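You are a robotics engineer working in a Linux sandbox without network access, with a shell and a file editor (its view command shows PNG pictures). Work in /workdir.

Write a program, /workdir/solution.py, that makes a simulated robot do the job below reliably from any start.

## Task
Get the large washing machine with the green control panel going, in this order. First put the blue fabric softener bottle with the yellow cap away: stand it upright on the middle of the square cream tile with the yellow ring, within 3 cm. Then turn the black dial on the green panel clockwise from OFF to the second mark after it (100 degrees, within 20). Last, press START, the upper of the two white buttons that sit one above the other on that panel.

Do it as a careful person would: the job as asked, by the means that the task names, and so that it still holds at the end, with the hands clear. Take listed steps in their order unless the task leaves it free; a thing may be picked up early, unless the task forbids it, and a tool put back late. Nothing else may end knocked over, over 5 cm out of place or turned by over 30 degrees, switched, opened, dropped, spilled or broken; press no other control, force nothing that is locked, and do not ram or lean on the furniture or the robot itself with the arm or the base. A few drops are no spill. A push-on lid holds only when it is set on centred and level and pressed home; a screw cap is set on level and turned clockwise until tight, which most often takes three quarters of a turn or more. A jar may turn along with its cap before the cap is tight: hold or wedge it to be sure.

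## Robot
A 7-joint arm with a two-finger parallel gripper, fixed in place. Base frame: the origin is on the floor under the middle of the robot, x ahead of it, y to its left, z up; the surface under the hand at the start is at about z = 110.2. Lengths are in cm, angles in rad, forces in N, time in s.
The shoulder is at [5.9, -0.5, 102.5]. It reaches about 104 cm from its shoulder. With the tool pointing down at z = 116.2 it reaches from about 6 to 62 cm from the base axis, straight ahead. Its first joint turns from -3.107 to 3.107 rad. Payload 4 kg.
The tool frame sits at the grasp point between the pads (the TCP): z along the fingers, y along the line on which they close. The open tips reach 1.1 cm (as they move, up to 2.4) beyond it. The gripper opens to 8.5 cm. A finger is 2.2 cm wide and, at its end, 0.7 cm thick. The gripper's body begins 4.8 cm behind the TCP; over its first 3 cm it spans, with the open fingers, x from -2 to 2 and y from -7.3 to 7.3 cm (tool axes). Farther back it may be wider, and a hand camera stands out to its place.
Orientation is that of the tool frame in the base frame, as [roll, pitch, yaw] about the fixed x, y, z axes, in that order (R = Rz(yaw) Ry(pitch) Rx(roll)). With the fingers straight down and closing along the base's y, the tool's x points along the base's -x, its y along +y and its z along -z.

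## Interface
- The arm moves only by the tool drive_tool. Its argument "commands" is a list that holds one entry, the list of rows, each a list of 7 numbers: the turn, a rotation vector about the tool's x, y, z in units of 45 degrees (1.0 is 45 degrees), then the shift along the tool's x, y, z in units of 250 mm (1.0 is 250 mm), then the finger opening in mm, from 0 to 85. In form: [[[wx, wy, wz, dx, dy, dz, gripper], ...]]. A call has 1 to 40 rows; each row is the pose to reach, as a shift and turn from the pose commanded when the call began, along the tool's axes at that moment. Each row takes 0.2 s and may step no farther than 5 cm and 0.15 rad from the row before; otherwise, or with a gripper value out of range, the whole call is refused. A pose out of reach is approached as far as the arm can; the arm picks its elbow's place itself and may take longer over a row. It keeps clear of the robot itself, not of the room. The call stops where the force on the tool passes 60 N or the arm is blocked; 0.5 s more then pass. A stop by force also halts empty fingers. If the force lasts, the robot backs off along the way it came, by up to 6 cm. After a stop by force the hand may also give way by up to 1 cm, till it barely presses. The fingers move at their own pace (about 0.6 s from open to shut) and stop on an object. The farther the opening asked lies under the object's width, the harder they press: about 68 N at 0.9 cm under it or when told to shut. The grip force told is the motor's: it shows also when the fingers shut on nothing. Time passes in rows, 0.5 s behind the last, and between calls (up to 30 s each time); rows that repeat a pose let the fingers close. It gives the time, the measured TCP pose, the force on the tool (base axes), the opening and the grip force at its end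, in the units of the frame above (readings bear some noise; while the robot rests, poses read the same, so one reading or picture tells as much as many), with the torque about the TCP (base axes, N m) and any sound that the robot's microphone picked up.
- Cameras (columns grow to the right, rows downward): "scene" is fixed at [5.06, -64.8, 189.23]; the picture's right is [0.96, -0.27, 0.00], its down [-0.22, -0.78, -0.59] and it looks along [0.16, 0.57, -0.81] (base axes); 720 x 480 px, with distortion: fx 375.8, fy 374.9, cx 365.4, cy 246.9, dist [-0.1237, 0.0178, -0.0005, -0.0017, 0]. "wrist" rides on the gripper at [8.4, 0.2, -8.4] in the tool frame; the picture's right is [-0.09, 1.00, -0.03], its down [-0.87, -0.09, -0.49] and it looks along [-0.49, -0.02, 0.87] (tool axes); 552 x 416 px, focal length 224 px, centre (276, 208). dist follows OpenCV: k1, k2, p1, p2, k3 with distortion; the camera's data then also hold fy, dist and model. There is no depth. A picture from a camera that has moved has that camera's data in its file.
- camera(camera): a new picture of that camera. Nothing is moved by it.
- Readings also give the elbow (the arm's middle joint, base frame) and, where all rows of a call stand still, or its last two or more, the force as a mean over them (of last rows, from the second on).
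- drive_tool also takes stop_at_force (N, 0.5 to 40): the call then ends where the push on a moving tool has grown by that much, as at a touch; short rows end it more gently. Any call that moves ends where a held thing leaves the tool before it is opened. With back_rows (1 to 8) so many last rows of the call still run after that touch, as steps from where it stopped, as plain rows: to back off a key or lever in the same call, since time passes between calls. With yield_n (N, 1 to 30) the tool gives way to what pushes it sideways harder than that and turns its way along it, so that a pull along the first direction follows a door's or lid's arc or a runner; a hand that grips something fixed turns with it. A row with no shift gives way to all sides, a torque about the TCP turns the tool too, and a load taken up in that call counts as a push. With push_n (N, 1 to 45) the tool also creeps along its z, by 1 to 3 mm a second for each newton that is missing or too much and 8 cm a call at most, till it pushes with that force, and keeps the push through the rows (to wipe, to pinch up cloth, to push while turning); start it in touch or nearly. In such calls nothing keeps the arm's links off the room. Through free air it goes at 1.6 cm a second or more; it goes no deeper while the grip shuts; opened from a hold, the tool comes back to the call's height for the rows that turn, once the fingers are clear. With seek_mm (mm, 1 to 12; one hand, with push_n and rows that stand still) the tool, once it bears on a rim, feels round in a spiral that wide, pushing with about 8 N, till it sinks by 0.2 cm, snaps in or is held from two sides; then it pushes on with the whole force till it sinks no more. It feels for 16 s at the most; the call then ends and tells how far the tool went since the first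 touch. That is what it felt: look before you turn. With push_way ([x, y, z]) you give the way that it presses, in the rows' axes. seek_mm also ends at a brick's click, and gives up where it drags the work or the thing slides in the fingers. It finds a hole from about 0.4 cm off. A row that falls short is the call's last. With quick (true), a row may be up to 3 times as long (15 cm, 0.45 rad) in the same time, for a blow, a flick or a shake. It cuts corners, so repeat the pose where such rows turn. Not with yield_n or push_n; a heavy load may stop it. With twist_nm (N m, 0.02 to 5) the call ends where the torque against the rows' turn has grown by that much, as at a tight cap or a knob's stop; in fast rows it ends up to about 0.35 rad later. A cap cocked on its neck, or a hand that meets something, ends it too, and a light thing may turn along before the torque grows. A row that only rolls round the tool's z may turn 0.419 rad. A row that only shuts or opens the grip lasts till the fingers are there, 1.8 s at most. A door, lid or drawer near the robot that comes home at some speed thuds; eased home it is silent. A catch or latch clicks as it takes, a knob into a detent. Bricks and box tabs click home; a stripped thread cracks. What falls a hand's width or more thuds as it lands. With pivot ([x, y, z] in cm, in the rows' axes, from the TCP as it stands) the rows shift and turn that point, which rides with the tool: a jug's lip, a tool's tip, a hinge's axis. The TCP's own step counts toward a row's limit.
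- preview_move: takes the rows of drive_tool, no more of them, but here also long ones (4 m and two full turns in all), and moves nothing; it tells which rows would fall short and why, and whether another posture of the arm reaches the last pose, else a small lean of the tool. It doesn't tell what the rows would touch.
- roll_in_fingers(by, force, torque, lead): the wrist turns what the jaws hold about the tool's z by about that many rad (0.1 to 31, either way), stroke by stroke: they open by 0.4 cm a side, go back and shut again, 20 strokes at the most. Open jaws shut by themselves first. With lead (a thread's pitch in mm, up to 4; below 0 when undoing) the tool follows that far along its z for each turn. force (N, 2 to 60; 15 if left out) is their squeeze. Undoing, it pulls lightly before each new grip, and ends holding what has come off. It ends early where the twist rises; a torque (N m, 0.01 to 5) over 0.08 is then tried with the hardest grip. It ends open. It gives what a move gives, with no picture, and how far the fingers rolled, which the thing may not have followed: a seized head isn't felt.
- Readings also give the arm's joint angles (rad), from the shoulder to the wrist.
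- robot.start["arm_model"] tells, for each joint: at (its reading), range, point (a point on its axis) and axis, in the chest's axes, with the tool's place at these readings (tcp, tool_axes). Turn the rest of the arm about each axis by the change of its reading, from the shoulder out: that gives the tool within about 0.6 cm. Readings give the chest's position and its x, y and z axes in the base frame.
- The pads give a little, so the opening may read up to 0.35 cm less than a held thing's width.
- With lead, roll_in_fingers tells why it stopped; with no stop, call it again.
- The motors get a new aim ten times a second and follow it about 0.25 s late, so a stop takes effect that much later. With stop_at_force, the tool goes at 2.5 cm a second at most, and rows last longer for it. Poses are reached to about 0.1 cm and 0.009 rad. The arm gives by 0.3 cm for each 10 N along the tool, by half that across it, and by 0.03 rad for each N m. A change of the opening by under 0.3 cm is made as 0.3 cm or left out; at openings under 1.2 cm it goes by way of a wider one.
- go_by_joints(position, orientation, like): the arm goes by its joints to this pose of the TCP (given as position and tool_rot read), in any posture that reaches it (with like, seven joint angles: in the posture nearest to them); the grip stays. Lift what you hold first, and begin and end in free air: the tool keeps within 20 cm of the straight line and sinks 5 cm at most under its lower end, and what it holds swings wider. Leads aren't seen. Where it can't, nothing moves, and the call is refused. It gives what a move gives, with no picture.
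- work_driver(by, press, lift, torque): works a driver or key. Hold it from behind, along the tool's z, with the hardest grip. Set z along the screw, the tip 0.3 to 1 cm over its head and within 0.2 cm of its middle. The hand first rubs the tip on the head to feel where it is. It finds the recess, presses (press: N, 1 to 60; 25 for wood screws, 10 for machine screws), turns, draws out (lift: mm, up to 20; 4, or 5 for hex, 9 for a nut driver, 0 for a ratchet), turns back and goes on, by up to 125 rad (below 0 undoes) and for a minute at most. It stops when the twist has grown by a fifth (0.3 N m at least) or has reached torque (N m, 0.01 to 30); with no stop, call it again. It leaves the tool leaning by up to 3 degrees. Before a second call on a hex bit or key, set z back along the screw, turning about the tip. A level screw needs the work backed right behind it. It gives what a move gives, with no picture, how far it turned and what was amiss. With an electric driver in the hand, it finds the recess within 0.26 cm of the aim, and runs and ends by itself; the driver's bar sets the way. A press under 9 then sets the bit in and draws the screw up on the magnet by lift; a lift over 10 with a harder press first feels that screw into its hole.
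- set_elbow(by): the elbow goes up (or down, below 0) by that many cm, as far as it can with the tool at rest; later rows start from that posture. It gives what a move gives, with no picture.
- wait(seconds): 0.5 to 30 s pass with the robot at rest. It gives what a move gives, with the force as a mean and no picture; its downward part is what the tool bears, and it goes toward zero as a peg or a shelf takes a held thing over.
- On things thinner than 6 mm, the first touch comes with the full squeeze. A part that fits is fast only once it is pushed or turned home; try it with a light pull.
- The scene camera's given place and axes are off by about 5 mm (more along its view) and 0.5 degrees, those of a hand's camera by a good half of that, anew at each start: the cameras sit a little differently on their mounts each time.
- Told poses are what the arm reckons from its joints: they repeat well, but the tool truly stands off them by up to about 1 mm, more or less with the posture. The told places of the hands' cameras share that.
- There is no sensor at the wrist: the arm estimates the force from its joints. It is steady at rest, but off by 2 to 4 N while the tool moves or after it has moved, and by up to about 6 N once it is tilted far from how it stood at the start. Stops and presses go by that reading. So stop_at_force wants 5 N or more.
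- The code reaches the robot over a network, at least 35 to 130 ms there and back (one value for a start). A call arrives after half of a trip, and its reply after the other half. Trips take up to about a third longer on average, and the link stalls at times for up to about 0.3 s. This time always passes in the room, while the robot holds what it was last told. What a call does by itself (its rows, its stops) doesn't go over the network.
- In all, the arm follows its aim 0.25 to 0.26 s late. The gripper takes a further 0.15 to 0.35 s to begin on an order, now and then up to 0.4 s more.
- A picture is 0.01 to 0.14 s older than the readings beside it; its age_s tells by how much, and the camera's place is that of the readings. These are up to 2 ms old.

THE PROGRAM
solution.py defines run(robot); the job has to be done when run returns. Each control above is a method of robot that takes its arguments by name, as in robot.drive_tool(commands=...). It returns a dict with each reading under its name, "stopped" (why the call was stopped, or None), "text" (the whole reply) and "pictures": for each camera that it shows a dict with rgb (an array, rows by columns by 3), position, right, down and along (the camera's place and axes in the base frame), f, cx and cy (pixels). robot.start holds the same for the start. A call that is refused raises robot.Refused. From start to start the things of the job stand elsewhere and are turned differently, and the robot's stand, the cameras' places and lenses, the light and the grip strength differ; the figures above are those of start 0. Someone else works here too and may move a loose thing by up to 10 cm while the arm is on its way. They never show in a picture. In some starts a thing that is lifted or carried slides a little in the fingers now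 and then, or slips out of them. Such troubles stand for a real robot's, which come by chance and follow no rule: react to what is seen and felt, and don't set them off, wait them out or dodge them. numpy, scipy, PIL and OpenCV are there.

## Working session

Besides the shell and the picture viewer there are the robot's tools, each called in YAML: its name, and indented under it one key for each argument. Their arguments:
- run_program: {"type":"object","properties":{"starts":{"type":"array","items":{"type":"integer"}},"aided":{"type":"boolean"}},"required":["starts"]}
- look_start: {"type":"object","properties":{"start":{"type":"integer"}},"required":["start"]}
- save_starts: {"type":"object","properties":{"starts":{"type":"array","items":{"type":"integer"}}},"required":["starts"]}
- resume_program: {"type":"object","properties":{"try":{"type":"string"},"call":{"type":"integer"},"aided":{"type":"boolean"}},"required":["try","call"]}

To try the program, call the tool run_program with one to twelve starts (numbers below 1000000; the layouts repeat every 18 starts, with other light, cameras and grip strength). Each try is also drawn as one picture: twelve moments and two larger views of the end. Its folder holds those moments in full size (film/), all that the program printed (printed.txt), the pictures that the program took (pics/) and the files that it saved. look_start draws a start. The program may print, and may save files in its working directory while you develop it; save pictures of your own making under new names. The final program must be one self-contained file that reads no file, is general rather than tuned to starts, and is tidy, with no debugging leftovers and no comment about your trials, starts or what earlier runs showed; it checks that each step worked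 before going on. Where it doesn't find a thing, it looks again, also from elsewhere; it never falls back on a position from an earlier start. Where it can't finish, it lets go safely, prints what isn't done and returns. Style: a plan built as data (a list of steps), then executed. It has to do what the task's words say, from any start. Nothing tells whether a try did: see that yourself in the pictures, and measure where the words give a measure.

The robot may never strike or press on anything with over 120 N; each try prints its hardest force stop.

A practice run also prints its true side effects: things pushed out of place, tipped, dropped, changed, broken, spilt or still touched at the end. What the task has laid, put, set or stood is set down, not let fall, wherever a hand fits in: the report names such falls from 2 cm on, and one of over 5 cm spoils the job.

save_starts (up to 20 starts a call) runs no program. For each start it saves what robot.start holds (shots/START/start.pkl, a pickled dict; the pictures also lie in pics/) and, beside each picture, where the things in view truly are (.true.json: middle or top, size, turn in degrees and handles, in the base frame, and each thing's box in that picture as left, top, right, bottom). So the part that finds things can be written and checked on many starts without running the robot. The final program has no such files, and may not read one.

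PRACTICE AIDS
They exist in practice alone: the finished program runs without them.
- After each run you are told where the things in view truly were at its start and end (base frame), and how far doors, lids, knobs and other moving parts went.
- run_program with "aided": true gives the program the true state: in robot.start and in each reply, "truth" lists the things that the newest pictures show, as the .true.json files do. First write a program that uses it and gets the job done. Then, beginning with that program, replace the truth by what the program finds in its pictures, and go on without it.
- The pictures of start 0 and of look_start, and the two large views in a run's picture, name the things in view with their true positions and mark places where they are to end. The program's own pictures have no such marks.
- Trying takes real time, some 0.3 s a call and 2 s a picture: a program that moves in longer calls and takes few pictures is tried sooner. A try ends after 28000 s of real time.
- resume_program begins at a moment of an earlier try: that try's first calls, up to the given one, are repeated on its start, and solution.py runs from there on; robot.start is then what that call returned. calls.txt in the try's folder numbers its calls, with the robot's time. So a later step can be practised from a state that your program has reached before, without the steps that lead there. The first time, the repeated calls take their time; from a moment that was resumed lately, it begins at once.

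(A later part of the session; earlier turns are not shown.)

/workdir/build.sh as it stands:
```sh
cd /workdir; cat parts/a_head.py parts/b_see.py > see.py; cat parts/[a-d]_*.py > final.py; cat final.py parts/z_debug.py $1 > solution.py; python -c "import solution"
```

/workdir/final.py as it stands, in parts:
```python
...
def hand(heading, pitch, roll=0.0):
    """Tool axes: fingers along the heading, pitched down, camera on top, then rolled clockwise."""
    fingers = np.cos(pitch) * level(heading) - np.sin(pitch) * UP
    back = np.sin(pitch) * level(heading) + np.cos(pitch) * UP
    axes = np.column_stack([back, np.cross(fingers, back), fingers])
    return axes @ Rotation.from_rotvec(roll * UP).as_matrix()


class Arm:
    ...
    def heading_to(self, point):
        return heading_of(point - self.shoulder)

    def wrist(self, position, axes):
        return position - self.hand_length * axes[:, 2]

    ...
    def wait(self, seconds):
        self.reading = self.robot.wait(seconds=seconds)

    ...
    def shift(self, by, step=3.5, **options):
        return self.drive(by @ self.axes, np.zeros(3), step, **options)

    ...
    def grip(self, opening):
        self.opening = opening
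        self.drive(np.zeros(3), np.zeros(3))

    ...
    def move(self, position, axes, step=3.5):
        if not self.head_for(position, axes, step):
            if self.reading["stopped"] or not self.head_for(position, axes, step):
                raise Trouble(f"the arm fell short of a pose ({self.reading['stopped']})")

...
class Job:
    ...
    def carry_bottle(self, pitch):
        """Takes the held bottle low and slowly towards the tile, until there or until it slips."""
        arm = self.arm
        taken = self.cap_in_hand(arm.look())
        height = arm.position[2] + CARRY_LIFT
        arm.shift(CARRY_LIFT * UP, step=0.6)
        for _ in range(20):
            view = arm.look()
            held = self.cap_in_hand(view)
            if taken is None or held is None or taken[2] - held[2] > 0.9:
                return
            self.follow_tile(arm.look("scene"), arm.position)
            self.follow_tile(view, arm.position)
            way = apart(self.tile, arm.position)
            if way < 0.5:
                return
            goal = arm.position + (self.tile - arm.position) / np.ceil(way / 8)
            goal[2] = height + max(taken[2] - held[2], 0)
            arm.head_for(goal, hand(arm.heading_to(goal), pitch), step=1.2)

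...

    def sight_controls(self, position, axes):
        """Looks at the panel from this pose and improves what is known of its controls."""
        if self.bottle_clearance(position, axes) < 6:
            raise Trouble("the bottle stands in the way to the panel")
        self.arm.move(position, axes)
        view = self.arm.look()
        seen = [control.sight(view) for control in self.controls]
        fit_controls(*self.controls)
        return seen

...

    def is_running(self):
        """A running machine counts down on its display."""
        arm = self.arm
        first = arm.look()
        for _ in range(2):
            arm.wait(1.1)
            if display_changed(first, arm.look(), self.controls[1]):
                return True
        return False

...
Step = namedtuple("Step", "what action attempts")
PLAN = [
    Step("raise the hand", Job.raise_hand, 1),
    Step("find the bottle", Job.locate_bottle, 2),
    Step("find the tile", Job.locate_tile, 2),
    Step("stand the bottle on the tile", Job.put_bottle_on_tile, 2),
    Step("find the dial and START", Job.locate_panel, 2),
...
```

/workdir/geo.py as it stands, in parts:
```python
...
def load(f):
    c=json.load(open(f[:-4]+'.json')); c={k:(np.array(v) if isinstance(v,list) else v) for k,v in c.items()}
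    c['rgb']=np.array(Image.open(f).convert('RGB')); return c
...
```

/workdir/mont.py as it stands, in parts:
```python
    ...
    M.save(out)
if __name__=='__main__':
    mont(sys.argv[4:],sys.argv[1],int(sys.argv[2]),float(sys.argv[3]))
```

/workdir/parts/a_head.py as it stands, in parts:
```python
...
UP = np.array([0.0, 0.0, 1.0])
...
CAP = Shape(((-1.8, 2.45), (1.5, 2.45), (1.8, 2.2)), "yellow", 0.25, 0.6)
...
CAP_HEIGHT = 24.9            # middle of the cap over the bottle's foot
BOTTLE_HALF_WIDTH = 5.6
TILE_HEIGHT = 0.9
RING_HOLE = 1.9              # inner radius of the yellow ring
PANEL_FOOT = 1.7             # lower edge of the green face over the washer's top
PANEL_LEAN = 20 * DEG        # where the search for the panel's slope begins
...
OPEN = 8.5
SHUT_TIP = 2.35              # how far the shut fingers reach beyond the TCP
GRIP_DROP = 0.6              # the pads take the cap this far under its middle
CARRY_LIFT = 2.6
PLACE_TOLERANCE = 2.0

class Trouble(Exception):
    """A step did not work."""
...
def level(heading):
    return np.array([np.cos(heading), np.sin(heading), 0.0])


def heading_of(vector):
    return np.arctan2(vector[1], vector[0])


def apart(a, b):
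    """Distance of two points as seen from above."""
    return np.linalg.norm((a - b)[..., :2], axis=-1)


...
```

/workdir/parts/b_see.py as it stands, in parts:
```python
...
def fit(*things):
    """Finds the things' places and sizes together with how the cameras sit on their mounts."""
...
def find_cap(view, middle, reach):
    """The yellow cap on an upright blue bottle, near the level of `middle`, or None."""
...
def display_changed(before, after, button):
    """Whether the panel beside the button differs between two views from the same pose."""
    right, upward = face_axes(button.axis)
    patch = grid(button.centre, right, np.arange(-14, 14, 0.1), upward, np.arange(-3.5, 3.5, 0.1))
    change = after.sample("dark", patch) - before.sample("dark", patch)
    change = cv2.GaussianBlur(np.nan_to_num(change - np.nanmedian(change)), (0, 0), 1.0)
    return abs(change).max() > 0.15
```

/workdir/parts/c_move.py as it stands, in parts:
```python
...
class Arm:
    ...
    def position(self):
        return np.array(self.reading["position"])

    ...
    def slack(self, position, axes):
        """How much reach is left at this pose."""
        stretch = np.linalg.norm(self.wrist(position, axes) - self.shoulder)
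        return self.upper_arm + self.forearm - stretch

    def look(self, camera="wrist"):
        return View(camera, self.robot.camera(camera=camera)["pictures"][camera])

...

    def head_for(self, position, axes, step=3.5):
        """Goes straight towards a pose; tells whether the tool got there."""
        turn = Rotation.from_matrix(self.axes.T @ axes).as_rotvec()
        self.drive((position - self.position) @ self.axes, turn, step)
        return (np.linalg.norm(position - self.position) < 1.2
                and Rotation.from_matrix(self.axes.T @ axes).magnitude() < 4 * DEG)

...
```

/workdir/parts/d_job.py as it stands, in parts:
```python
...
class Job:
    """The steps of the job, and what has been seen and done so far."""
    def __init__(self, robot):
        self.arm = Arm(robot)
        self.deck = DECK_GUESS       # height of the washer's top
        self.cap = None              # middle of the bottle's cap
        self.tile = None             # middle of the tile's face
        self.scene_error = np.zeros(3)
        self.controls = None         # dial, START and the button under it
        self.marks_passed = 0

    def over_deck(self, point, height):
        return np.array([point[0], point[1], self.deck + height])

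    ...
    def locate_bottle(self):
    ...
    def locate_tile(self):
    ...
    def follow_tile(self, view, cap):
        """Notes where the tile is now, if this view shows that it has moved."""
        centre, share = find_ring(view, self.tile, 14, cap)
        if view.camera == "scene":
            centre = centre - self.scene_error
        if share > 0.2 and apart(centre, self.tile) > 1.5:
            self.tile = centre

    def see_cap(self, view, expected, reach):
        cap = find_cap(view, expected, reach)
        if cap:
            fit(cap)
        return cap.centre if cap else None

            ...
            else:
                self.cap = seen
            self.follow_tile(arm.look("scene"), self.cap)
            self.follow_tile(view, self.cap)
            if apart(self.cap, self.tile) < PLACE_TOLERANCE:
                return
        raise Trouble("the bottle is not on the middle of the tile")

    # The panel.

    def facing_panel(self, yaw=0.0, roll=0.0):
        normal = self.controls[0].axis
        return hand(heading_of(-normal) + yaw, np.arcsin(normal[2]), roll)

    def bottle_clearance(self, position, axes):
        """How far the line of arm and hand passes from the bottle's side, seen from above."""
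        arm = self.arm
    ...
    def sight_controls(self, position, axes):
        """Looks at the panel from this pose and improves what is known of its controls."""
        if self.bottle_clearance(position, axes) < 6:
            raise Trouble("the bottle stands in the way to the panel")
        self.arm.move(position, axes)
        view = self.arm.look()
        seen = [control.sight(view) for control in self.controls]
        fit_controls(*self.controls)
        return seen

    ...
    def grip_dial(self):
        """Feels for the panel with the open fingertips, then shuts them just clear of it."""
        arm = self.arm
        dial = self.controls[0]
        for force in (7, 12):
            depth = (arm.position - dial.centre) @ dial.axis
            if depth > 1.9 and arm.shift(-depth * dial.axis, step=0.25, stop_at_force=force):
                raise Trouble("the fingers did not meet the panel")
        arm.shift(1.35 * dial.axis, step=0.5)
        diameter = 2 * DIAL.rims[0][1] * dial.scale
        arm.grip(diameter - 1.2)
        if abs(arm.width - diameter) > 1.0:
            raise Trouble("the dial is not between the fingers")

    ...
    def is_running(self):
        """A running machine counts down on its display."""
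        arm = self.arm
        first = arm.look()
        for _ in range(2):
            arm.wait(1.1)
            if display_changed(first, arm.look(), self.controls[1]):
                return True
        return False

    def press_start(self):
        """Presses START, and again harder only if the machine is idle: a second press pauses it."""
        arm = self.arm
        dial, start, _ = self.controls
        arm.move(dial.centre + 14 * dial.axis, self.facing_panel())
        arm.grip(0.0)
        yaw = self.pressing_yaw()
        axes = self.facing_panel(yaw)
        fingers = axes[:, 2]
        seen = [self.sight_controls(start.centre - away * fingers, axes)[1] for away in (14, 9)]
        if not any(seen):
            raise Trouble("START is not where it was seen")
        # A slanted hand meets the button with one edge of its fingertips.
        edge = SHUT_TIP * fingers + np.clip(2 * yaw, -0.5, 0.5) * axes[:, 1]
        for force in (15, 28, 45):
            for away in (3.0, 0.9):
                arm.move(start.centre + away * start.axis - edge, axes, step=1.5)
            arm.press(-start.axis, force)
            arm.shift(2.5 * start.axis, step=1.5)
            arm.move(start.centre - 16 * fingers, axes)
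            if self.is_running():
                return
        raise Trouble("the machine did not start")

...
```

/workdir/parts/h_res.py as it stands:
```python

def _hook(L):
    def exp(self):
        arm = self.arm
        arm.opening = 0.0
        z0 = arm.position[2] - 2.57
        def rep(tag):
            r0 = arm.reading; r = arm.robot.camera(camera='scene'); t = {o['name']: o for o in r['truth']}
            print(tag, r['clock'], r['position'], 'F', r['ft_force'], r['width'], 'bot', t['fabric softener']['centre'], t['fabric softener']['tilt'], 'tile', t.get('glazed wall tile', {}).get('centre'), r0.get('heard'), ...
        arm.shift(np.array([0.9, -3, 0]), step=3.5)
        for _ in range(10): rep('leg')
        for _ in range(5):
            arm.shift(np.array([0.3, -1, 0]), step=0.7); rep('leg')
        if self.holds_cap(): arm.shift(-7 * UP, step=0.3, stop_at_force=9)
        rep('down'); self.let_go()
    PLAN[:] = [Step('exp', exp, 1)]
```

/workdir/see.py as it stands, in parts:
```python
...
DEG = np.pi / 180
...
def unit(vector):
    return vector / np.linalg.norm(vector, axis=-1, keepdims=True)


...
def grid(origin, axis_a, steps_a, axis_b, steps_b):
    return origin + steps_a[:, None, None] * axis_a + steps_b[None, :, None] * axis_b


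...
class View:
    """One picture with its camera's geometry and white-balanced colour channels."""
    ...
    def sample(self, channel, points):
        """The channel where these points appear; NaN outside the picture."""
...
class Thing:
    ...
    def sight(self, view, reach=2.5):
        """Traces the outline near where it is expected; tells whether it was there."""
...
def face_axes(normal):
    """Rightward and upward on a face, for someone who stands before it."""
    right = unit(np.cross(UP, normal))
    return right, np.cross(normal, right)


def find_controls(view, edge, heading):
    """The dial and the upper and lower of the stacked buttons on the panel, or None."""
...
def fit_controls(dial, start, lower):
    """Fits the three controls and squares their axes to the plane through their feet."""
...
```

resume_program:
  try: "008_start121"
  call: 24
  aided: true

```text
start 121: the program crashed; ended at 30 s after 2 calls; force stops 0; side effects: softener/cap is still touched; picture: runs/022_start121/film.png
truly, at the start (base frame, cm): fabric softener middle [47.6, 33.4, 124.1], turned -23.0 degrees; glazed wall tile middle [52.9, 15.7, 111.4], turned -132.0 degrees; large washer cycle dial middle [46.0, 81.9, 120.0], turned to 0.0 degrees (shut 0.0, open 250.0); large washer start button middle [71.8, 61.3, 120.6], slid to -0.0 (shut 0.0, open 0.3)
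truly, at the end (base frame, cm): fabric softener middle [51.4, 22.2, 124.7], turned -35.0 degrees; glazed wall tile middle [54.5, 11.4, 111.4], turned -139.0 degrees; large washer cycle dial middle [46.0, 81.9, 120.0], turned to 0.0 degrees (shut 0.0, open 250.0); large washer start button middle [71.8, 61.3, 120.6], slid to -0.0 (shut 0.0, open 0.3); lid middle [49.9, 23.9, 136.2], turned -35.0 degrees; large washer lid middle [45.3, 41.1, 110.5], turned to -0.0 degrees (shut 0.0, open 100.0); enamel dish middle [17.7, 38.2, 112.8], turned -179.0 degrees
truly, parts that move: large washer cycle dial turns from 0 (shut) to 250 (open) degrees: 0 at the start, 0 to 0 on the way, 0 at the end; large washer start button slides from 0 (shut) to 3 (open) mm: -0 at the start, -0 to -0 on the way, -0 at the end; large washer lid turns from 0 (shut) to 100 (open) degrees: -0 at the start, -0 to -0 on the way, -0 at the end; large washer extra rinse button slides from 0 (shut) to 3 (open) mm: -0 at the start, -0 to -0 on the way, -0 at the end
Traceback (most recent call last):
  File "solution.py", line 907, in run
    _run(R())
    ~~~~^^^^^
  File "solution.py", line 863, in run
    if not any(attempt(job, step) for _ in range(step.attempts)):
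           ~~~^^^^^^^^^^^^^^^^^^^^^^^^^^^^^^^^^^^^^^^^^^^^^^^^^^
  File "solution.py", line 863, in <genexpr>
    if not any(attempt(job, step) for _ in range(step.attempts)):
               ~~~~~~~^^^^^^^^^^^
  File "solution.py", line 849, in attempt
    step.action(job)
    ~~~~~~~~~~~^^^^^
  File "solution.py", line 919, in exp
    for _ in range(10): rep('leg')
                        ~~~^^^^^^^
  File "solution.py", line 917, in rep
    print(tag, r['clock'], r['position'], 'F', r['ft_force'], r['width'], 'bot', t['fabric softener']['centre'], t['fabric softener']['tilt'], 'tile', t.get('glazed wall tile', {}).get('centre'), r0.get('heard'), r.get('heard'), (r0['stopped'] or '')[:20])
               ~^^^^^^^^^
KeyError: 'clock'
```

```bash
cd /workdir && python - <<'EOF'
s=open('parts/h_res.py').read()
s=s.replace("r = arm.robot.camera(camera='scene')","r = arm.robot.camera(camera='wrist')")
s=s.replace("print(tag, r['clock'], r['position'], 'F', r['ft_force'], r['width'], 'bot', t['fabric softener']['centre'], t['fabric softener']['tilt'],","print(tag, r0['clock'], r0['position'], r0['ft_force'], 'cam', np.array(r['pictures']['wrist']['position']), np.array(r['pictures']['wrist']['right']), 'bot', t.get('fabric softener', {}).get('centre'), 'cap', t['lid']['centre'], t['lid']['tilt'],")
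s=s.replace("arm.shift(np.array([0.9, -3, 0]), step=3.5)\n        for _ in range(10)","for _ in range(20)").replace("range(5)","range(2)")
open('parts/h_res.py','w').write(s)
EOF
sh build.sh parts/h_res.py
```

```text
(no output)
```

resume_program:
  try: "008_start121"
  call: 24
  aided: true

```text
start 121: the program ran to its end; ended at 39 s after 28 calls; force stops 0; side effects: wall tile broken; picture: runs/023_start121/film.png
truly, at the start (base frame, cm): fabric softener middle [47.6, 33.4, 124.1], turned -23.0 degrees; glazed wall tile middle [52.9, 15.7, 111.4], turned -132.0 degrees; large washer cycle dial middle [46.0, 81.9, 120.0], turned to 0.0 degrees (shut 0.0, open 250.0); large washer start button middle [71.8, 61.3, 120.6], slid to -0.0 (shut 0.0, open 0.3)
truly, at the end (base frame, cm): fabric softener middle [50.4, 25.7, 124.1], turned -28.0 degrees; large washer cycle dial middle [46.0, 81.9, 120.0], turned to 0.0 degrees (shut 0.0, open 250.0); large washer start button middle [71.8, 61.3, 120.6], slid to -0.0 (shut 0.0, open 0.3); lid middle [50.4, 25.7, 135.8], turned -28.0 degrees; large washer lid middle [45.3, 41.1, 110.5], turned to -0.0 degrees (shut 0.0, open 100.0); enamel dish middle [17.7, 38.2, 112.8], turned -179.0 degrees
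truly, parts that move: large washer cycle dial turns from 0 (shut) to 250 (open) degrees: 0 at the start, 0 to 0 on the way, 0 at the end; large washer start button slides from 0 (shut) to 3 (open) mm: -0 at the start, -0 to -0 on the way, -0 at the end; large washer lid turns from 0 (shut) to 100 (open) degrees: -0 at the start, -0 to -0 on the way, -0 at the end; large washer extra rinse button slides from 0 (shut) to 3 (open) mm: -0 at the start, -0 to -0 on the way, -0 at the end
 None 
leg 28.1 [49.54, 27.6, 137.79] [0.7, -0.3, -10.6] cam [ 47.62  26.53 148.94] [ 0.53 -0.84  0.05] bot [49.4, 27.6, 126.8] cap [49.5, 27.6, 138.5] 0 tile [52.9, 15.7, 111.4] None None 
leg 28.1 [49.54, 27.6, 137.79] [0.7, -0.3, -10.6] cam [ 47.62  26.53 148.95] [ 0.53 -0.84  0.05] bot [49.4, 27.6, 126.8] cap [49.5, 27.6, 138.5] 0 tile [52.9, 15.7, 111.4] None None 
leg 28.1 [49.54, 27.6, 137.79] [0.7, -0.3, -10.6] cam [ 47.62  26.53 148.95] [ 0.53 -0.84  0.05] bot [49.4, 27.6, 126.8] cap [49.5, 27.6, 138.5] 0 tile [52.9, 15.7, 111.4] None None 
leg 28.1 [49.54, 27.6, 137.79] [0.7, -0.3, -10.6] cam [ 47.62  26.53 148.95] [ 0.53 -0.84  0.05] bot [49.4, 27.6, 126.8] cap [49.5, 27.6, 138.5] 0 tile [52.9, 15.7, 111.4] None None 
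leg 28.1 [49.54, 27.6, 137.79] [0.7, -0.3, -10.6] cam [ 47.62  26.53 148.95] [ 0.53 -0.84  0.05] bot [49.4, 27.6, 126.8] cap [49.5, 27.6, 138.5] 0 tile [52.9, 15.7, 111.4] None None 
leg 28.1 [49.54, 27.6, 137.79] [0.7, -0.3, -10.6] cam [ 47.62  26.53 148.95] [ 0.53 -0.84  0.05] bot [49.4, 27.6, 126.8] cap [49.5, 27.6, 138.5] 0 tile [52.9, 15.7, 111.4] None None 
leg 28.1 [49.54, 27.6, 137.79] [0.7, -0.3, -10.6] cam [ 47.62  26.53 148.95] [ 0.53 -0.84  0.05] bot [49.4, 27.6, 126.8] cap [49.5, 27.6, 138.5] 0 tile [52.9, 15.7, 111.4] None None 
leg 28.1 [49.54, 27.6, 137.79] [0.7, -0.3, -10.6] cam [ 47.62  26.53 148.95] [ 0.53 -0.84  0.05] bot [49.4, 27.6, 126.8] cap [49.5, 27.6, 138.5] 0 tile [52.9, 15.7, 111.4] None None 
leg 28.1 [49.54, 27.6, 137.79] [0.7, -0.3, -10.6] cam [ 47.62  26.53 148.95] [ 0.53 -0.84  0.05] bot [49.4, 27.6, 126.8] cap [49.5, 27.6, 138.5] 0 tile [52.9, 15.7, 111.4] None None 
leg 28.1 [49.54, 27.6, 137.79] [0.7, -0.3, -10.6] cam [ 47.62  26.53 148.94] [ 0.53 -0.84  0.05] bot [49.4, 27.6, 126.8] cap [49.5, 27.6, 138.5] 0 tile [52.9, 15.7, 111.4] None None 
leg 32.1 [49.82, 26.59, 137.79] [0.0, -0.4, -10.6] cam [ 47.9   25.53 148.97] [ 0.53 -0.84  0.05] bot [49.7, 26.6, 126.8] cap [49.7, 26.6, 138.5] 0 tile [52.9, 15.7, 111.4] None None 
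leg 33.9 [50.04, 25.56, 138.58] [0.0, 0.4, 4.0] cam [ 47.97  24.29 149.68] [ 0.53 -0.84  0.04] bot [50.4, 25.8, 124.1] cap [50.4, 25.8, 135.8] 0 tile [-5262.2, -7449.8, -5999.8] crash None 
down 35.5 [50.09, 25.51, 138.59] [0.2, -2.0, -3.4] cam [ 48.04  24.23 149.68] [ 0.53 -0.84  0.04] bot [50.4, 25.7, 124.2] cap [50.5, 25.8, 135.9] 0 tile [-5262.2, -7449.8, -5999.8] None None stopped in row 4: th
Done: the bottle is on the tile, the dial is set and the machine is running.
```

```bash
cd /workdir && grep -E "shift<exp" runs/010_start121/log.txt | cut -c1-70; cat > parts/h_res.py <<'EOF'

def _hook(L):
    def exp(self):
        arm = self.arm
        arm.opening = 0.0
        def rep(tag):
            r0 = arm.reading; r = arm.robot.camera(camera='scene'); t = {o['name']: o for o in r['truth']}
            print(tag, r0['clock'], r0['position'], r0['ft_force'], 'bot', t.get('fabric softener', {}).get('centre'), t.get('fabric softener', {}).get('tilt'), 'tile', t.get('glazed wall tile', {}).get('centre'), t.get('glazed wall tile', {}).get('size'), r0.get('heard'))
        p = np.array([50.1, 25.6, 137.75])
        arm.move(p, hand(arm.heading_to(p), 34 * DEG), step=0.5); rep('there')
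        arm.grip(5.4); rep('open')
        arm.wait(1); rep('wait')
    PLAN[:] = [Step('exp', exp, 1)]
EOF
sh build.sh parts/h_res.py
```

```text
20 drive shift<exp t 22.4 [47.73, 33.55, 136.69] F [0.4, -1.4, -12.5] 
22 drive shift<exp t 24.3 [48.42, 31.0, 136.68] F [0.2, 0.6, -10.8] w 
24 drive shift<exp t 26.4 [49.28, 28.49, 136.68] F [0.8, -0.6, -11.4] 
26 drive shift<exp t 28.3 [49.95, 25.96, 136.65] F [1.1, 0.0, -11.0] w
28 drive shift<exp t 30.4 [50.74, 23.44, 136.68] F [0.0, -0.8, -11.3] 
30 drive shift<exp t 32.3 [51.47, 20.89, 136.7] F [1.3, -0.3, -11.3] w
32 drive shift<exp t 34.3 [52.32, 18.42, 136.7] F [0.7, 0.2, -10.9] w 
34 drive shift<exp t 36.3 [53.04, 15.84, 136.66] F [1.0, -0.9, -12.4] 
```

resume_program:
  try: "010_start121"
  call: 26
  aided: true

```text
start 121: the program ran to its end; ended at 34 s after 6 calls; force stops 0; side effects: wall tile was pushed out of place; softener/cap is still touched; picture: runs/024_start121/film.png
truly, at the start (base frame, cm): fabric softener middle [47.6, 33.4, 124.1], turned -23.0 degrees; glazed wall tile middle [52.9, 15.7, 111.4], turned -132.0 degrees; large washer cycle dial middle [46.0, 81.9, 120.0], turned to 0.0 degrees (shut 0.0, open 250.0); large washer start button middle [71.8, 61.3, 120.6], slid to -0.0 (shut 0.0, open 0.3)
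truly, at the end (base frame, cm): fabric softener middle [50.4, 25.5, 124.1], turned -43.0 degrees; glazed wall tile middle [57.1, 9.8, 111.4], turned -163.0 degrees; large washer cycle dial middle [46.0, 81.9, 120.0], turned to 0.0 degrees (shut 0.0, open 250.0); large washer start button middle [71.8, 61.3, 120.6], slid to -0.0 (shut 0.0, open 0.3); lid middle [50.4, 25.5, 135.8], turned -43.0 degrees; large washer lid middle [45.3, 41.1, 110.5], turned to -0.0 degrees (shut 0.0, open 100.0); enamel dish middle [17.7, 38.2, 112.8], turned -179.0 degrees
truly, parts that move: large washer cycle dial turns from 0 (shut) to 250 (open) degrees: 0 at the start, 0 to 0 on the way, 0 at the end; large washer start button slides from 0 (shut) to 3 (open) mm: -0 at the start, -0 to -0 on the way, -0 at the end; large washer lid turns from 0 (shut) to 100 (open) degrees: -0 at the start, -0 to -0 on the way, -0 at the end; large washer extra rinse button slides from 0 (shut) to 3 (open) mm: -0 at the start, -0 to -0 on the way, -0 at the end; large washer temperature button slides from 0 (shut) to 3 (open) mm: -0 at the start, -0 to -0 on the way, -0 at the end
there 29.6 [50.11, 25.63, 137.82] [0.4, -0.6, -11.1] bot [50.1, 25.5, 126.7] 1 tile [52.9, 15.7, 111.4] [11.0, 11.0, 0.9] None
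open 31.9 [50.09, 25.61, 137.74] [0.8, -1.9, 0.6] bot [50.4, 25.5, 124.1] 0 tile [57.1, 9.8, 111.4] [11.0, 11.0, 0.9] None
wait 33.7 [50.08, 25.6, 137.76] [0.7, -1.9, 0.5] bot [50.4, 25.5, 124.1] 0 tile [57.1, 9.8, 111.4] [11.0, 11.0, 0.9] None
Done: the bottle is on the tile, the dial is set and the machine is running.
```

```bash
cd /workdir && cat > t_pics.py <<'EOF'
import glob, re, sys, numpy as np, cv2
from geo import load
from see import *
np.set_printoptions(precision=2, suppress=True, linewidth=220)
def views(d):
    who=[l.split()[3] for l in open(d+'/log.txt') if ' cam wrist ' in l]
    fs=sorted(glob.glob(d+'/pics/*wrist.png'))[1:]
    assert len(fs)==len(who)
    return list(zip(who,fs))
def V(f): return View('wrist',load(f))
def change(before, after, button):
    right, upward = face_axes(button.axis)
    patch = grid(button.centre, right, np.arange(-14, 14, 0.1), upward, np.arange(-3.5, 3.5, 0.1))
    old, new = (np.nan_to_num(v.sample("dark", patch)) for v in (before, after))
    new = new - np.median(new - old)
    k=np.ones((3,3))
    ch=np.maximum(new-cv2.dilate(old,k), cv2.erode(old,k)-new)
    return cv2.blur(np.maximum(ch,0),(3,3)).max()
if __name__=='__main__':
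  for d in sorted(glob.glob(sys.argv[1])):
    vs=views(d); log=open(d+'/log.txt').read()
    m=re.findall(r'find_panel -> \(\[([^]]*)\], ([-\d.]+)',log)[-1]
    f=[f for w,f in vs if w.startswith('look<locate_panel')][-1]
    C=find_controls(V(f),np.array(m[0].split(),float),float(m[1]))
    obl=[]
    for w,f in vs:
        if 'sight_controls' in w:
            v=V(f)
            for c in C:
                if unit(v.origin-c.centre)@c.axis>np.cos(50*DEG): c.sight(v)
            fit_controls(*C)
    obl=[[int(np.arccos(unit(v.origin-c.centre)@c.axis)/DEG) for v,_ in c.sightings] for c in C[:2]]
    r=[V(f) for w,f in vs if 'is_running' in w]
    print(d[5:], C[0].centre+1.1*C[0].axis, C[1].centre-0.3*C[1].axis, obl, [round(float(change(a,b,C[1])),2) for a,b in zip(r,r[1:])])
EOF
python t_pics.py 'runs/008*'
```

```text
008_start108 [ 95.81  10.43 119.39] [ 94.   -22.52 119.88] [[29, 24, 18, 28, 23, 24], [27, 34, 38, 28, 22, 27]] [0.41]
008_start109 [ 92.32  25.83 120.49] [ 96.68  -6.85 120.91] [[24, 22, 16, 27, 20, 20], [24, 32, 36, 26, 27, 30]] [0.86]
008_start111 [ 80.02 -51.83 118.58] [ 57.26 -75.76 119.16] [[28, 24, 18, 29, 23, 23], [28, 33, 37, 28, 22, 26]] [0.9]
008_start112 [ 54.05  78.08 119.98] [ 77.12  54.46 120.42] [[32, 22, 16, 28, 22, 22], [22, 34, 37, 28, 19, 25]] [0.94]
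008_start113 [ 93.35  20.21 120.15] [ 93.73 -12.89 120.55] [[28, 22, 15, 27, 21, 21], [21, 33, 37, 26, 21, 25]] [1.15]
008_start116 [ 95.09  17.58 119.45] [ 96.17 -15.47 119.96] [[28, 24, 18, 28, 22, 22, 22, 22], [27, 34, 37, 28, 20, 25]] [0.82]
008_start118 [ 93.81  24.63 119.84] [ 97.03  -8.19 120.5 ] [[30, 24, 18, 29, 23, 23], [26, 33, 37, 27, 27, 32]] [0.7]
008_start119 [ 94.06  23.41 118.99] [ 96.29  -9.42 119.56] [[31, 24, 19, 29, 23, 23, 23, 23], [26, 33, 37, 28, 26, 29]] [0.05, 0.02, 0.1, 0.05]
008_start120 [ 54.81  77.88 118.67] [ 77.8   54.22 119.29] [[33, 24, 19, 29, 23, 23], [23, 32, 37, 27, 18, 23]] [0.8]
008_start121 [ 45.86  81.75 120.12] [ 71.78  61.31 120.65] [[32, 23, 18, 28, 23, 23], [23, 33, 37, 27, 14, 19]] [0.76]
008_start122 [ 93.42  23.13 119.03] [ 95.76  -9.74 119.55] [[28, 23, 17, 28, 23, 22], [24, 31, 36, 26, 15, 20]] [0.86]
008_start123 [ 94.35  13.48 118.77] [ 93.54 -19.47 119.2 ] [[30, 24, 18, 29, 24, 24], [27, 33, 38, 27, 22, 26]] [0.93]
```

```bash
cd /workdir && python - <<'EOF'
import re
def sub(path, old, new):
    s=open(path).read(); assert s.count(old)==1,(path,old,s.count(old)); open(path,'w').write(s.replace(old,new))
A,B,C,D=['parts/'+n for n in ('a_head.py','b_see.py','c_move.py','d_job.py')]
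sub(A,"GRIP_DROP = 0.6 ","GRIP_DROP = 1.3 ")
sub(A,"CARRY_LIFT = 2.6\n","CARRY_LIFT = 2.6             # clears the tile; a slipping bottle lands with its cap still in hand\nSLIDE_LIMIT = 0.9            # a bottle that slides farther in the fingers is grasped anew\n")
sub(A,"TILE_HEIGHT = 0.9\n","TILE_HEIGHT = 0.9\nTILE_HALF_DIAGONAL = 7.8\n")
s=open(B).read()
s=s[:s.index("    change = after.sample")]+'''    old, new = (np.nan_to_num(view.sample("dark", patch)) for view in (before, after))
    new -= np.median(new - old)
    jitter = np.ones((3, 3), np.uint8)
    change = np.maximum(new - cv2.dilate(old, jitter), cv2.erode(old, jitter) - new)
    return cv2.blur(np.maximum(change, 0), (3, 3)).max() > 0.22


'''
open(B,'w').write(s)
sub(C,'''    def head_for(self, position, axes, step=3.5):''','''    def head_for(self, position, axes, step=3.5, **options):''')
sub(C,"@ self.axes, turn, step)","@ self.axes, turn, step, **options)")
sub(C,"]] * 4","]] * 5")
s=open(D).read()
i,j=s.index("    def see_cap"),s.index("    # The panel.")
s=s[:i]+'''    def see_cap(self, view, expected, reach, height_spread=0.8):
        cap = find_cap(view, expected, reach)
        if not cap:
            return None
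        cap.spread = (3.0, 3.0, height_spread)
        fit(cap)
        return cap.centre

    def carrying_pitch(self):
        """The steepest hand that reaches the cap both where it is and over the tile."""
        arm = self.arm
        ends = [self.over_deck(point, CAP_HEIGHT + CARRY_LIFT) for point in (self.cap, self.tile)]
        for pitch in np.arange(28, 4, -2) * DEG:
            if min(arm.slack(end, hand(arm.heading_to(end), pitch)) for end in ends) > 4:
                break
        return pitch

    def grasp_bottle(self):
        """Shuts the fingers on the cap, following the bottle if it is moved meanwhile."""
        arm = self.arm
        for _ in range(5):
            heading, pitch = arm.heading_to(self.cap), self.carrying_pitch()
            axes = hand(heading, pitch)
            arm.move(self.cap - 9 * level(heading) + 6 * UP, axes)
            seen = self.see_cap(arm.look(), self.cap, 16)
            if seen is None:
                self.locate_bottle()
                continue
            moved, self.cap = apart(seen, self.cap), seen
            if moved > 1.5:
                continue
            arm.move(self.cap - 0.4 * level(heading) - GRIP_DROP * UP, axes, step=1.5)
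            seen = self.see_cap(arm.look(), self.cap, 3)
            if seen is not None and apart(seen, self.cap) < 1.5:
                arm.grip(0.0)
                if self.holds_cap():
                    return pitch
            self.let_go()
        raise Trouble("the bottle could not be grasped")

    def holds_cap(self):
        return abs(self.arm.width - 2 * CAP.rims[0][1]) < 1.0

    def cap_in_hand(self, view):
        """How high the held cap's middle is over the TCP; minus infinity if it is gone."""
        arm = self.arm
        if self.holds_cap():
            for height in (GRIP_DROP, -GRIP_DROP):
                seen = self.see_cap(view, arm.position + height * UP, 3, height_spread=3.0)
                if seen is not None:
                    return seen[2] - arm.position[2]
        return -np.inf

    def carry_bottle(self, pitch, taken):
        """Takes the held bottle slowly over the tile, stopping whenever the load changes."""
        arm = self.arm
        source = arm.position
        arm.shift(CARRY_LIFT * UP, step=0.6)
        for _ in range(30):
            view = arm.look()
            slid = max(taken - self.cap_in_hand(view), 0)
            if slid > SLIDE_LIMIT:
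                break
            self.follow_tile(arm.look("scene"), arm.position)
            self.follow_tile(view, arm.position)
            way = apart(self.tile, arm.position)
            if way < 0.5:
                return
            goal = arm.position + (self.tile - arm.position) / np.ceil(way / 8)
            goal[2] = source[2] + CARRY_LIFT + slid
            arm.head_for(goal, hand(arm.heading_to(goal), pitch), step=0.5, stop_at_force=7)
        self.leave_tile_edge(source, min(slid, CARRY_LIFT))

    def leave_tile_edge(self, source, lift):
        """Takes the bottle back if it is partly over the tile, where it would topple once free."""
        arm = self.arm
        way = apart(self.tile, arm.position)
        back = min(TILE_HALF_DIAGONAL + BOTTLE_HALF_WIDTH + 1 - way, apart(source, arm.position))
        if self.holds_cap() and way > PLACE_TOLERANCE and back > 0.5:
            arm.shift(lift * UP, step=0.6)
            arm.shift(back * level(heading_of(source - arm.position)), step=0.5)

    def set_down(self):
        """Lowers the held bottle until something bears it."""
        if self.holds_cap():
            self.arm.shift(-(CARRY_LIFT + 2) * UP, step=0.2, stop_at_force=9)

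    def let_go(self):
        """Lets the bottle settle between loose fingers, then draws them back and up."""
        arm = self.arm
        if self.holds_cap():
            arm.grip(arm.width + 0.8)
        if arm.opening < OPEN:
            arm.grip(OPEN)
        arm.shift((6 + GRIP_DROP) * UP - 9 * level(heading_of(arm.axes[:, 2])), step=1.5)

    def put_bottle_on_tile(self):
        """Grasps, carries and sets down until the bottle stands raised on the tile's middle."""
        arm = self.arm
        for _ in range(8):
            pitch = self.grasp_bottle()
            taken = self.cap_in_hand(arm.look())
            if np.isinf(taken):
                raise Trouble("the cap does not show between the fingers")
            self.cap_level = min(self.cap_level, arm.position[2] + taken)
            self.carry_bottle(pitch, taken)
            self.set_down()
            held = self.cap_in_hand(arm.look())
            raised = arm.position[2] + held - self.cap_level > TILE_HEIGHT / 2
            self.cap = self.over_deck(arm.position, CAP_HEIGHT + raised * TILE_HEIGHT)
            self.let_go()
            self.review_bottle()
            if taken - held < SLIDE_LIMIT and apart(self.cap, self.tile) < PLACE_TOLERANCE:
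                if raised:
                    return
                self.locate_tile()
        raise Trouble("the bottle is not on the middle of the tile")

    def review_bottle(self):
        """Sees where the bottle that was let go stands, and where the tile lies now."""
        arm = self.arm
        view = arm.look()
        seen = self.see_cap(view, self.cap, 16)
        if seen is None:
            self.locate_bottle()
            view = arm.look()
        else:
            self.cap = seen
        self.follow_tile(arm.look("scene"), self.cap)
        self.follow_tile(view, self.cap)

'''+s[j:]
open(D,'w').write(s)
sub(D,"        self.tile = None  ","        self.cap_level = np.inf      # its height as seen in the hand, with the bottle on the top\n        self.tile = None  ")
sub(D,"seen = [control.sight(view) for control in self.controls]","""seen = [unit(view.origin - control.centre) @ control.axis > np.cos(50 * DEG)
                and control.sight(view) for control in self.controls]""")
sub(D,"if depth > 1.9 and arm.shift(-depth * dial.axis, step=0.25, stop_at_force=force):","inward = -(depth + 1.2) * dial.axis\n            if depth > 1.9 and arm.shift(inward, step=0.25, stop_at_force=force):")
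sub(D,"arm.grip(diameter - 1.2)","arm.grip(diameter - 1.0)")
sub(D,"if abs(arm.width - diameter) > 1.0:","if not arm.opening + 0.25 < arm.width < diameter + 1.0:")
sub(D,"(15, 28, 45)","(22, 34, 45)")
sub(D,"        first = arm.look()\n","        arm.wait(0.5)\n        first = arm.look()\n")
EOF
cat > parts/h_res.py <<'EOF'

def _hook(L):
    def exp(self):
        arm = self.arm
        arm.opening = 0.0
        self.cap = np.array([47.76, 33.45, 135.71]); self.tile = np.array([53.06, 15.83, 111.49]); self.deck = 110.7; self.scene_error = np.array([0.75, -1.25, 0])
        g = Job.grasp_bottle
        def once(s):
            Job.grasp_bottle = g
            return 34 * DEG
        Job.grasp_bottle = once
    PLAN[:] = [Step('exp', exp, 1), PLAN[3]]
EOF
sh build.sh parts/h_res.py
```

```text
(no output)
```

resume_program:
  try: "008_start121"
  call: 17

```text
start 121: the program ran to its end; ended at 61 s after 35 calls; force stops 0; side effects: none; picture: runs/025_start121/film.png
truly, at the start (base frame, cm): fabric softener middle [47.6, 33.4, 124.1], turned -23.0 degrees; glazed wall tile middle [52.9, 15.7, 111.4], turned -132.0 degrees; large washer cycle dial middle [46.0, 81.9, 120.0], turned to 0.0 degrees (shut 0.0, open 250.0); large washer start button middle [71.8, 61.3, 120.6], slid to -0.0 (shut 0.0, open 0.3)
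truly, at the end (base frame, cm): fabric softener middle [53.2, 15.9, 125.0], turned -45.0 degrees; glazed wall tile middle [52.8, 15.7, 111.4], turned -132.0 degrees; large washer cycle dial middle [46.0, 81.9, 120.0], turned to 0.0 degrees (shut 0.0, open 250.0); large washer start button middle [71.8, 61.3, 120.6], slid to -0.0 (shut 0.0, open 0.3); lid middle [53.2, 15.9, 136.7], turned -45.0 degrees; large washer lid middle [45.3, 41.1, 110.5], turned to -0.0 degrees (shut 0.0, open 100.0)
truly, parts that move: large washer cycle dial turns from 0 (shut) to 250 (open) degrees: 0 at the start, 0 to 0 on the way, 0 at the end; large washer start button slides from 0 (shut) to 3 (open) mm: -0 at the start, -0 to -0 on the way, -0 at the end; large washer lid turns from 0 (shut) to 100 (open) degrees: -0 at the start, -0 to -0 on the way, -0 at the end; large washer extra rinse button slides from 0 (shut) to 3 (open) mm: -0 at the start, -0 to -0 on the way, -0 at the end; large washer temperature button slides from 0 (shut) to 3 (open) mm: -0 at the start, -0 to -0 on the way, -0 at the end
Done: the bottle is on the tile, the dial is set and the machine is running.
```

```bash
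cd /workdir && cat > lg.sh <<'EOF'
grep -vE "find_cap|see_cap| cam " $1/log.txt | sed -E 's/ q \[[^]]*\]//; s/<put_[a-z_]*//; s/drive //; s/the force on the tool.*//' | cut -c1-170
EOF
sh lg.sh runs/025_start121
```

```text
     cap_in_hand -> 0.621
2 shift<carry_bottle t 26.1 [47.73, 33.51, 137.65] F [-0.9, -2.0, -0.1] w 4.91 61.8   
     cap_in_hand -> -1.942
4 shift<set_down t 28.3 [47.67, 33.44, 137.64] F [1.2, -0.6, -0.1] w 4.91 61.7  stopped in row 7: 
     cap_in_hand -> -1.975
6 grip<let_go t 29.5 [47.75, 33.49, 137.62] F [0.5, -1.1, -1.3] w 5.8 0.0   
7 grip<let_go t 30.9 [47.74, 33.48, 137.63] F [0.5, -1.1, -1.2] w 8.48 0.0   
8 shift<let_go t 33.1 [40.76, 27.88, 144.89] F [1.5, -0.8, 0.0] w 8.48 0.0   
     find_ring -> ([ 53.81  14.58 111.49], 0.977)
     find_ring -> ([ 52.81  15.83 111.49], 0.326)
     carrying_pitch -> 0.489
11 head_for<move<grasp_bottle t 34.4 [40.36, 27.62, 141.66] F [-0.4, -0.9, 1.0] w 8.48 0.0   
13 head_for<move<grasp_bottle t 36.8 [47.23, 33.04, 134.49] F [0.6, -2.5, -1.0] w 8.48 0.0   
15 grip<grasp_bottle t 39.1 [47.18, 33.01, 134.53] F [0.6, -1.6, 0.0] w 4.91 60.1   
     cap_in_hand -> 1.114
17 shift<carry_bottle t 40.9 [47.14, 33.05, 137.04] F [0.3, -1.8, -11.2] w 4.91 60.3   
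     cap_in_hand -> 1.091
     find_ring -> ([ 53.81  14.58 111.49], 0.977)
     find_ring -> ([ 51.81  15.08 111.49], 0.014)
20 head_for<carry_bottle t 44.6 [49.13, 27.28, 137.19] F [-0.3, -1.3, -11.2] w 4.91 60.7   
     cap_in_hand -> 1.132
     find_ring -> ([ 53.81  14.58 111.49], 0.977)
     find_ring -> ([ 71.56  23.83 111.49], 0.000)
23 head_for<carry_bottle t 48.2 [51.15, 21.49, 137.14] F [-0.4, -0.8, -11.1] w 4.91 59.9   
     cap_in_hand -> 1.115
     find_ring -> ([ 53.56  14.58 111.49], 0.540)
     find_ring -> ([ 63.81  24.33 111.49], 0.000)
26 head_for<carry_bottle t 51.6 [52.96, 15.87, 137.1] F [0.5, 0.3, -11.0] w 4.91 60.3   
     cap_in_hand -> 1.087
     find_ring -> ([ 53.56  14.58 111.49], 0.090)
     find_ring -> ([ 66.06  16.33 111.49], 0.000)
29 shift<set_down t 55.0 [52.93, 15.86, 135.42] F [-0.2, -1.7, -5.9] w 4.91 59.8  stopped in row 12: 
     cap_in_hand -> 1.083
31 grip<let_go t 56.6 [52.98, 15.87, 135.45] F [-0.2, -1.4, -1.1] w 5.76 0.1   
32 grip<let_go t 57.8 [52.98, 15.88, 135.44] F [-0.1, -1.4, -1.0] w 8.52 0.0   
33 shift<let_go t 60.2 [44.42, 13.01, 142.81] F [0.7, -1.3, -1.3] w 8.52 0.1   
     find_ring -> ([ 53.56  14.58 111.49], 0.039)
     find_ring -> ([ 66.81  22.83 111.49], 0.000)
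     put_bottle_on_tile -> None cap [ 53.35  15.99 136.72] tile [ 53.06  15.83 111.49] deck 110.700 [ 0.75 -1.25  0.  ]
```

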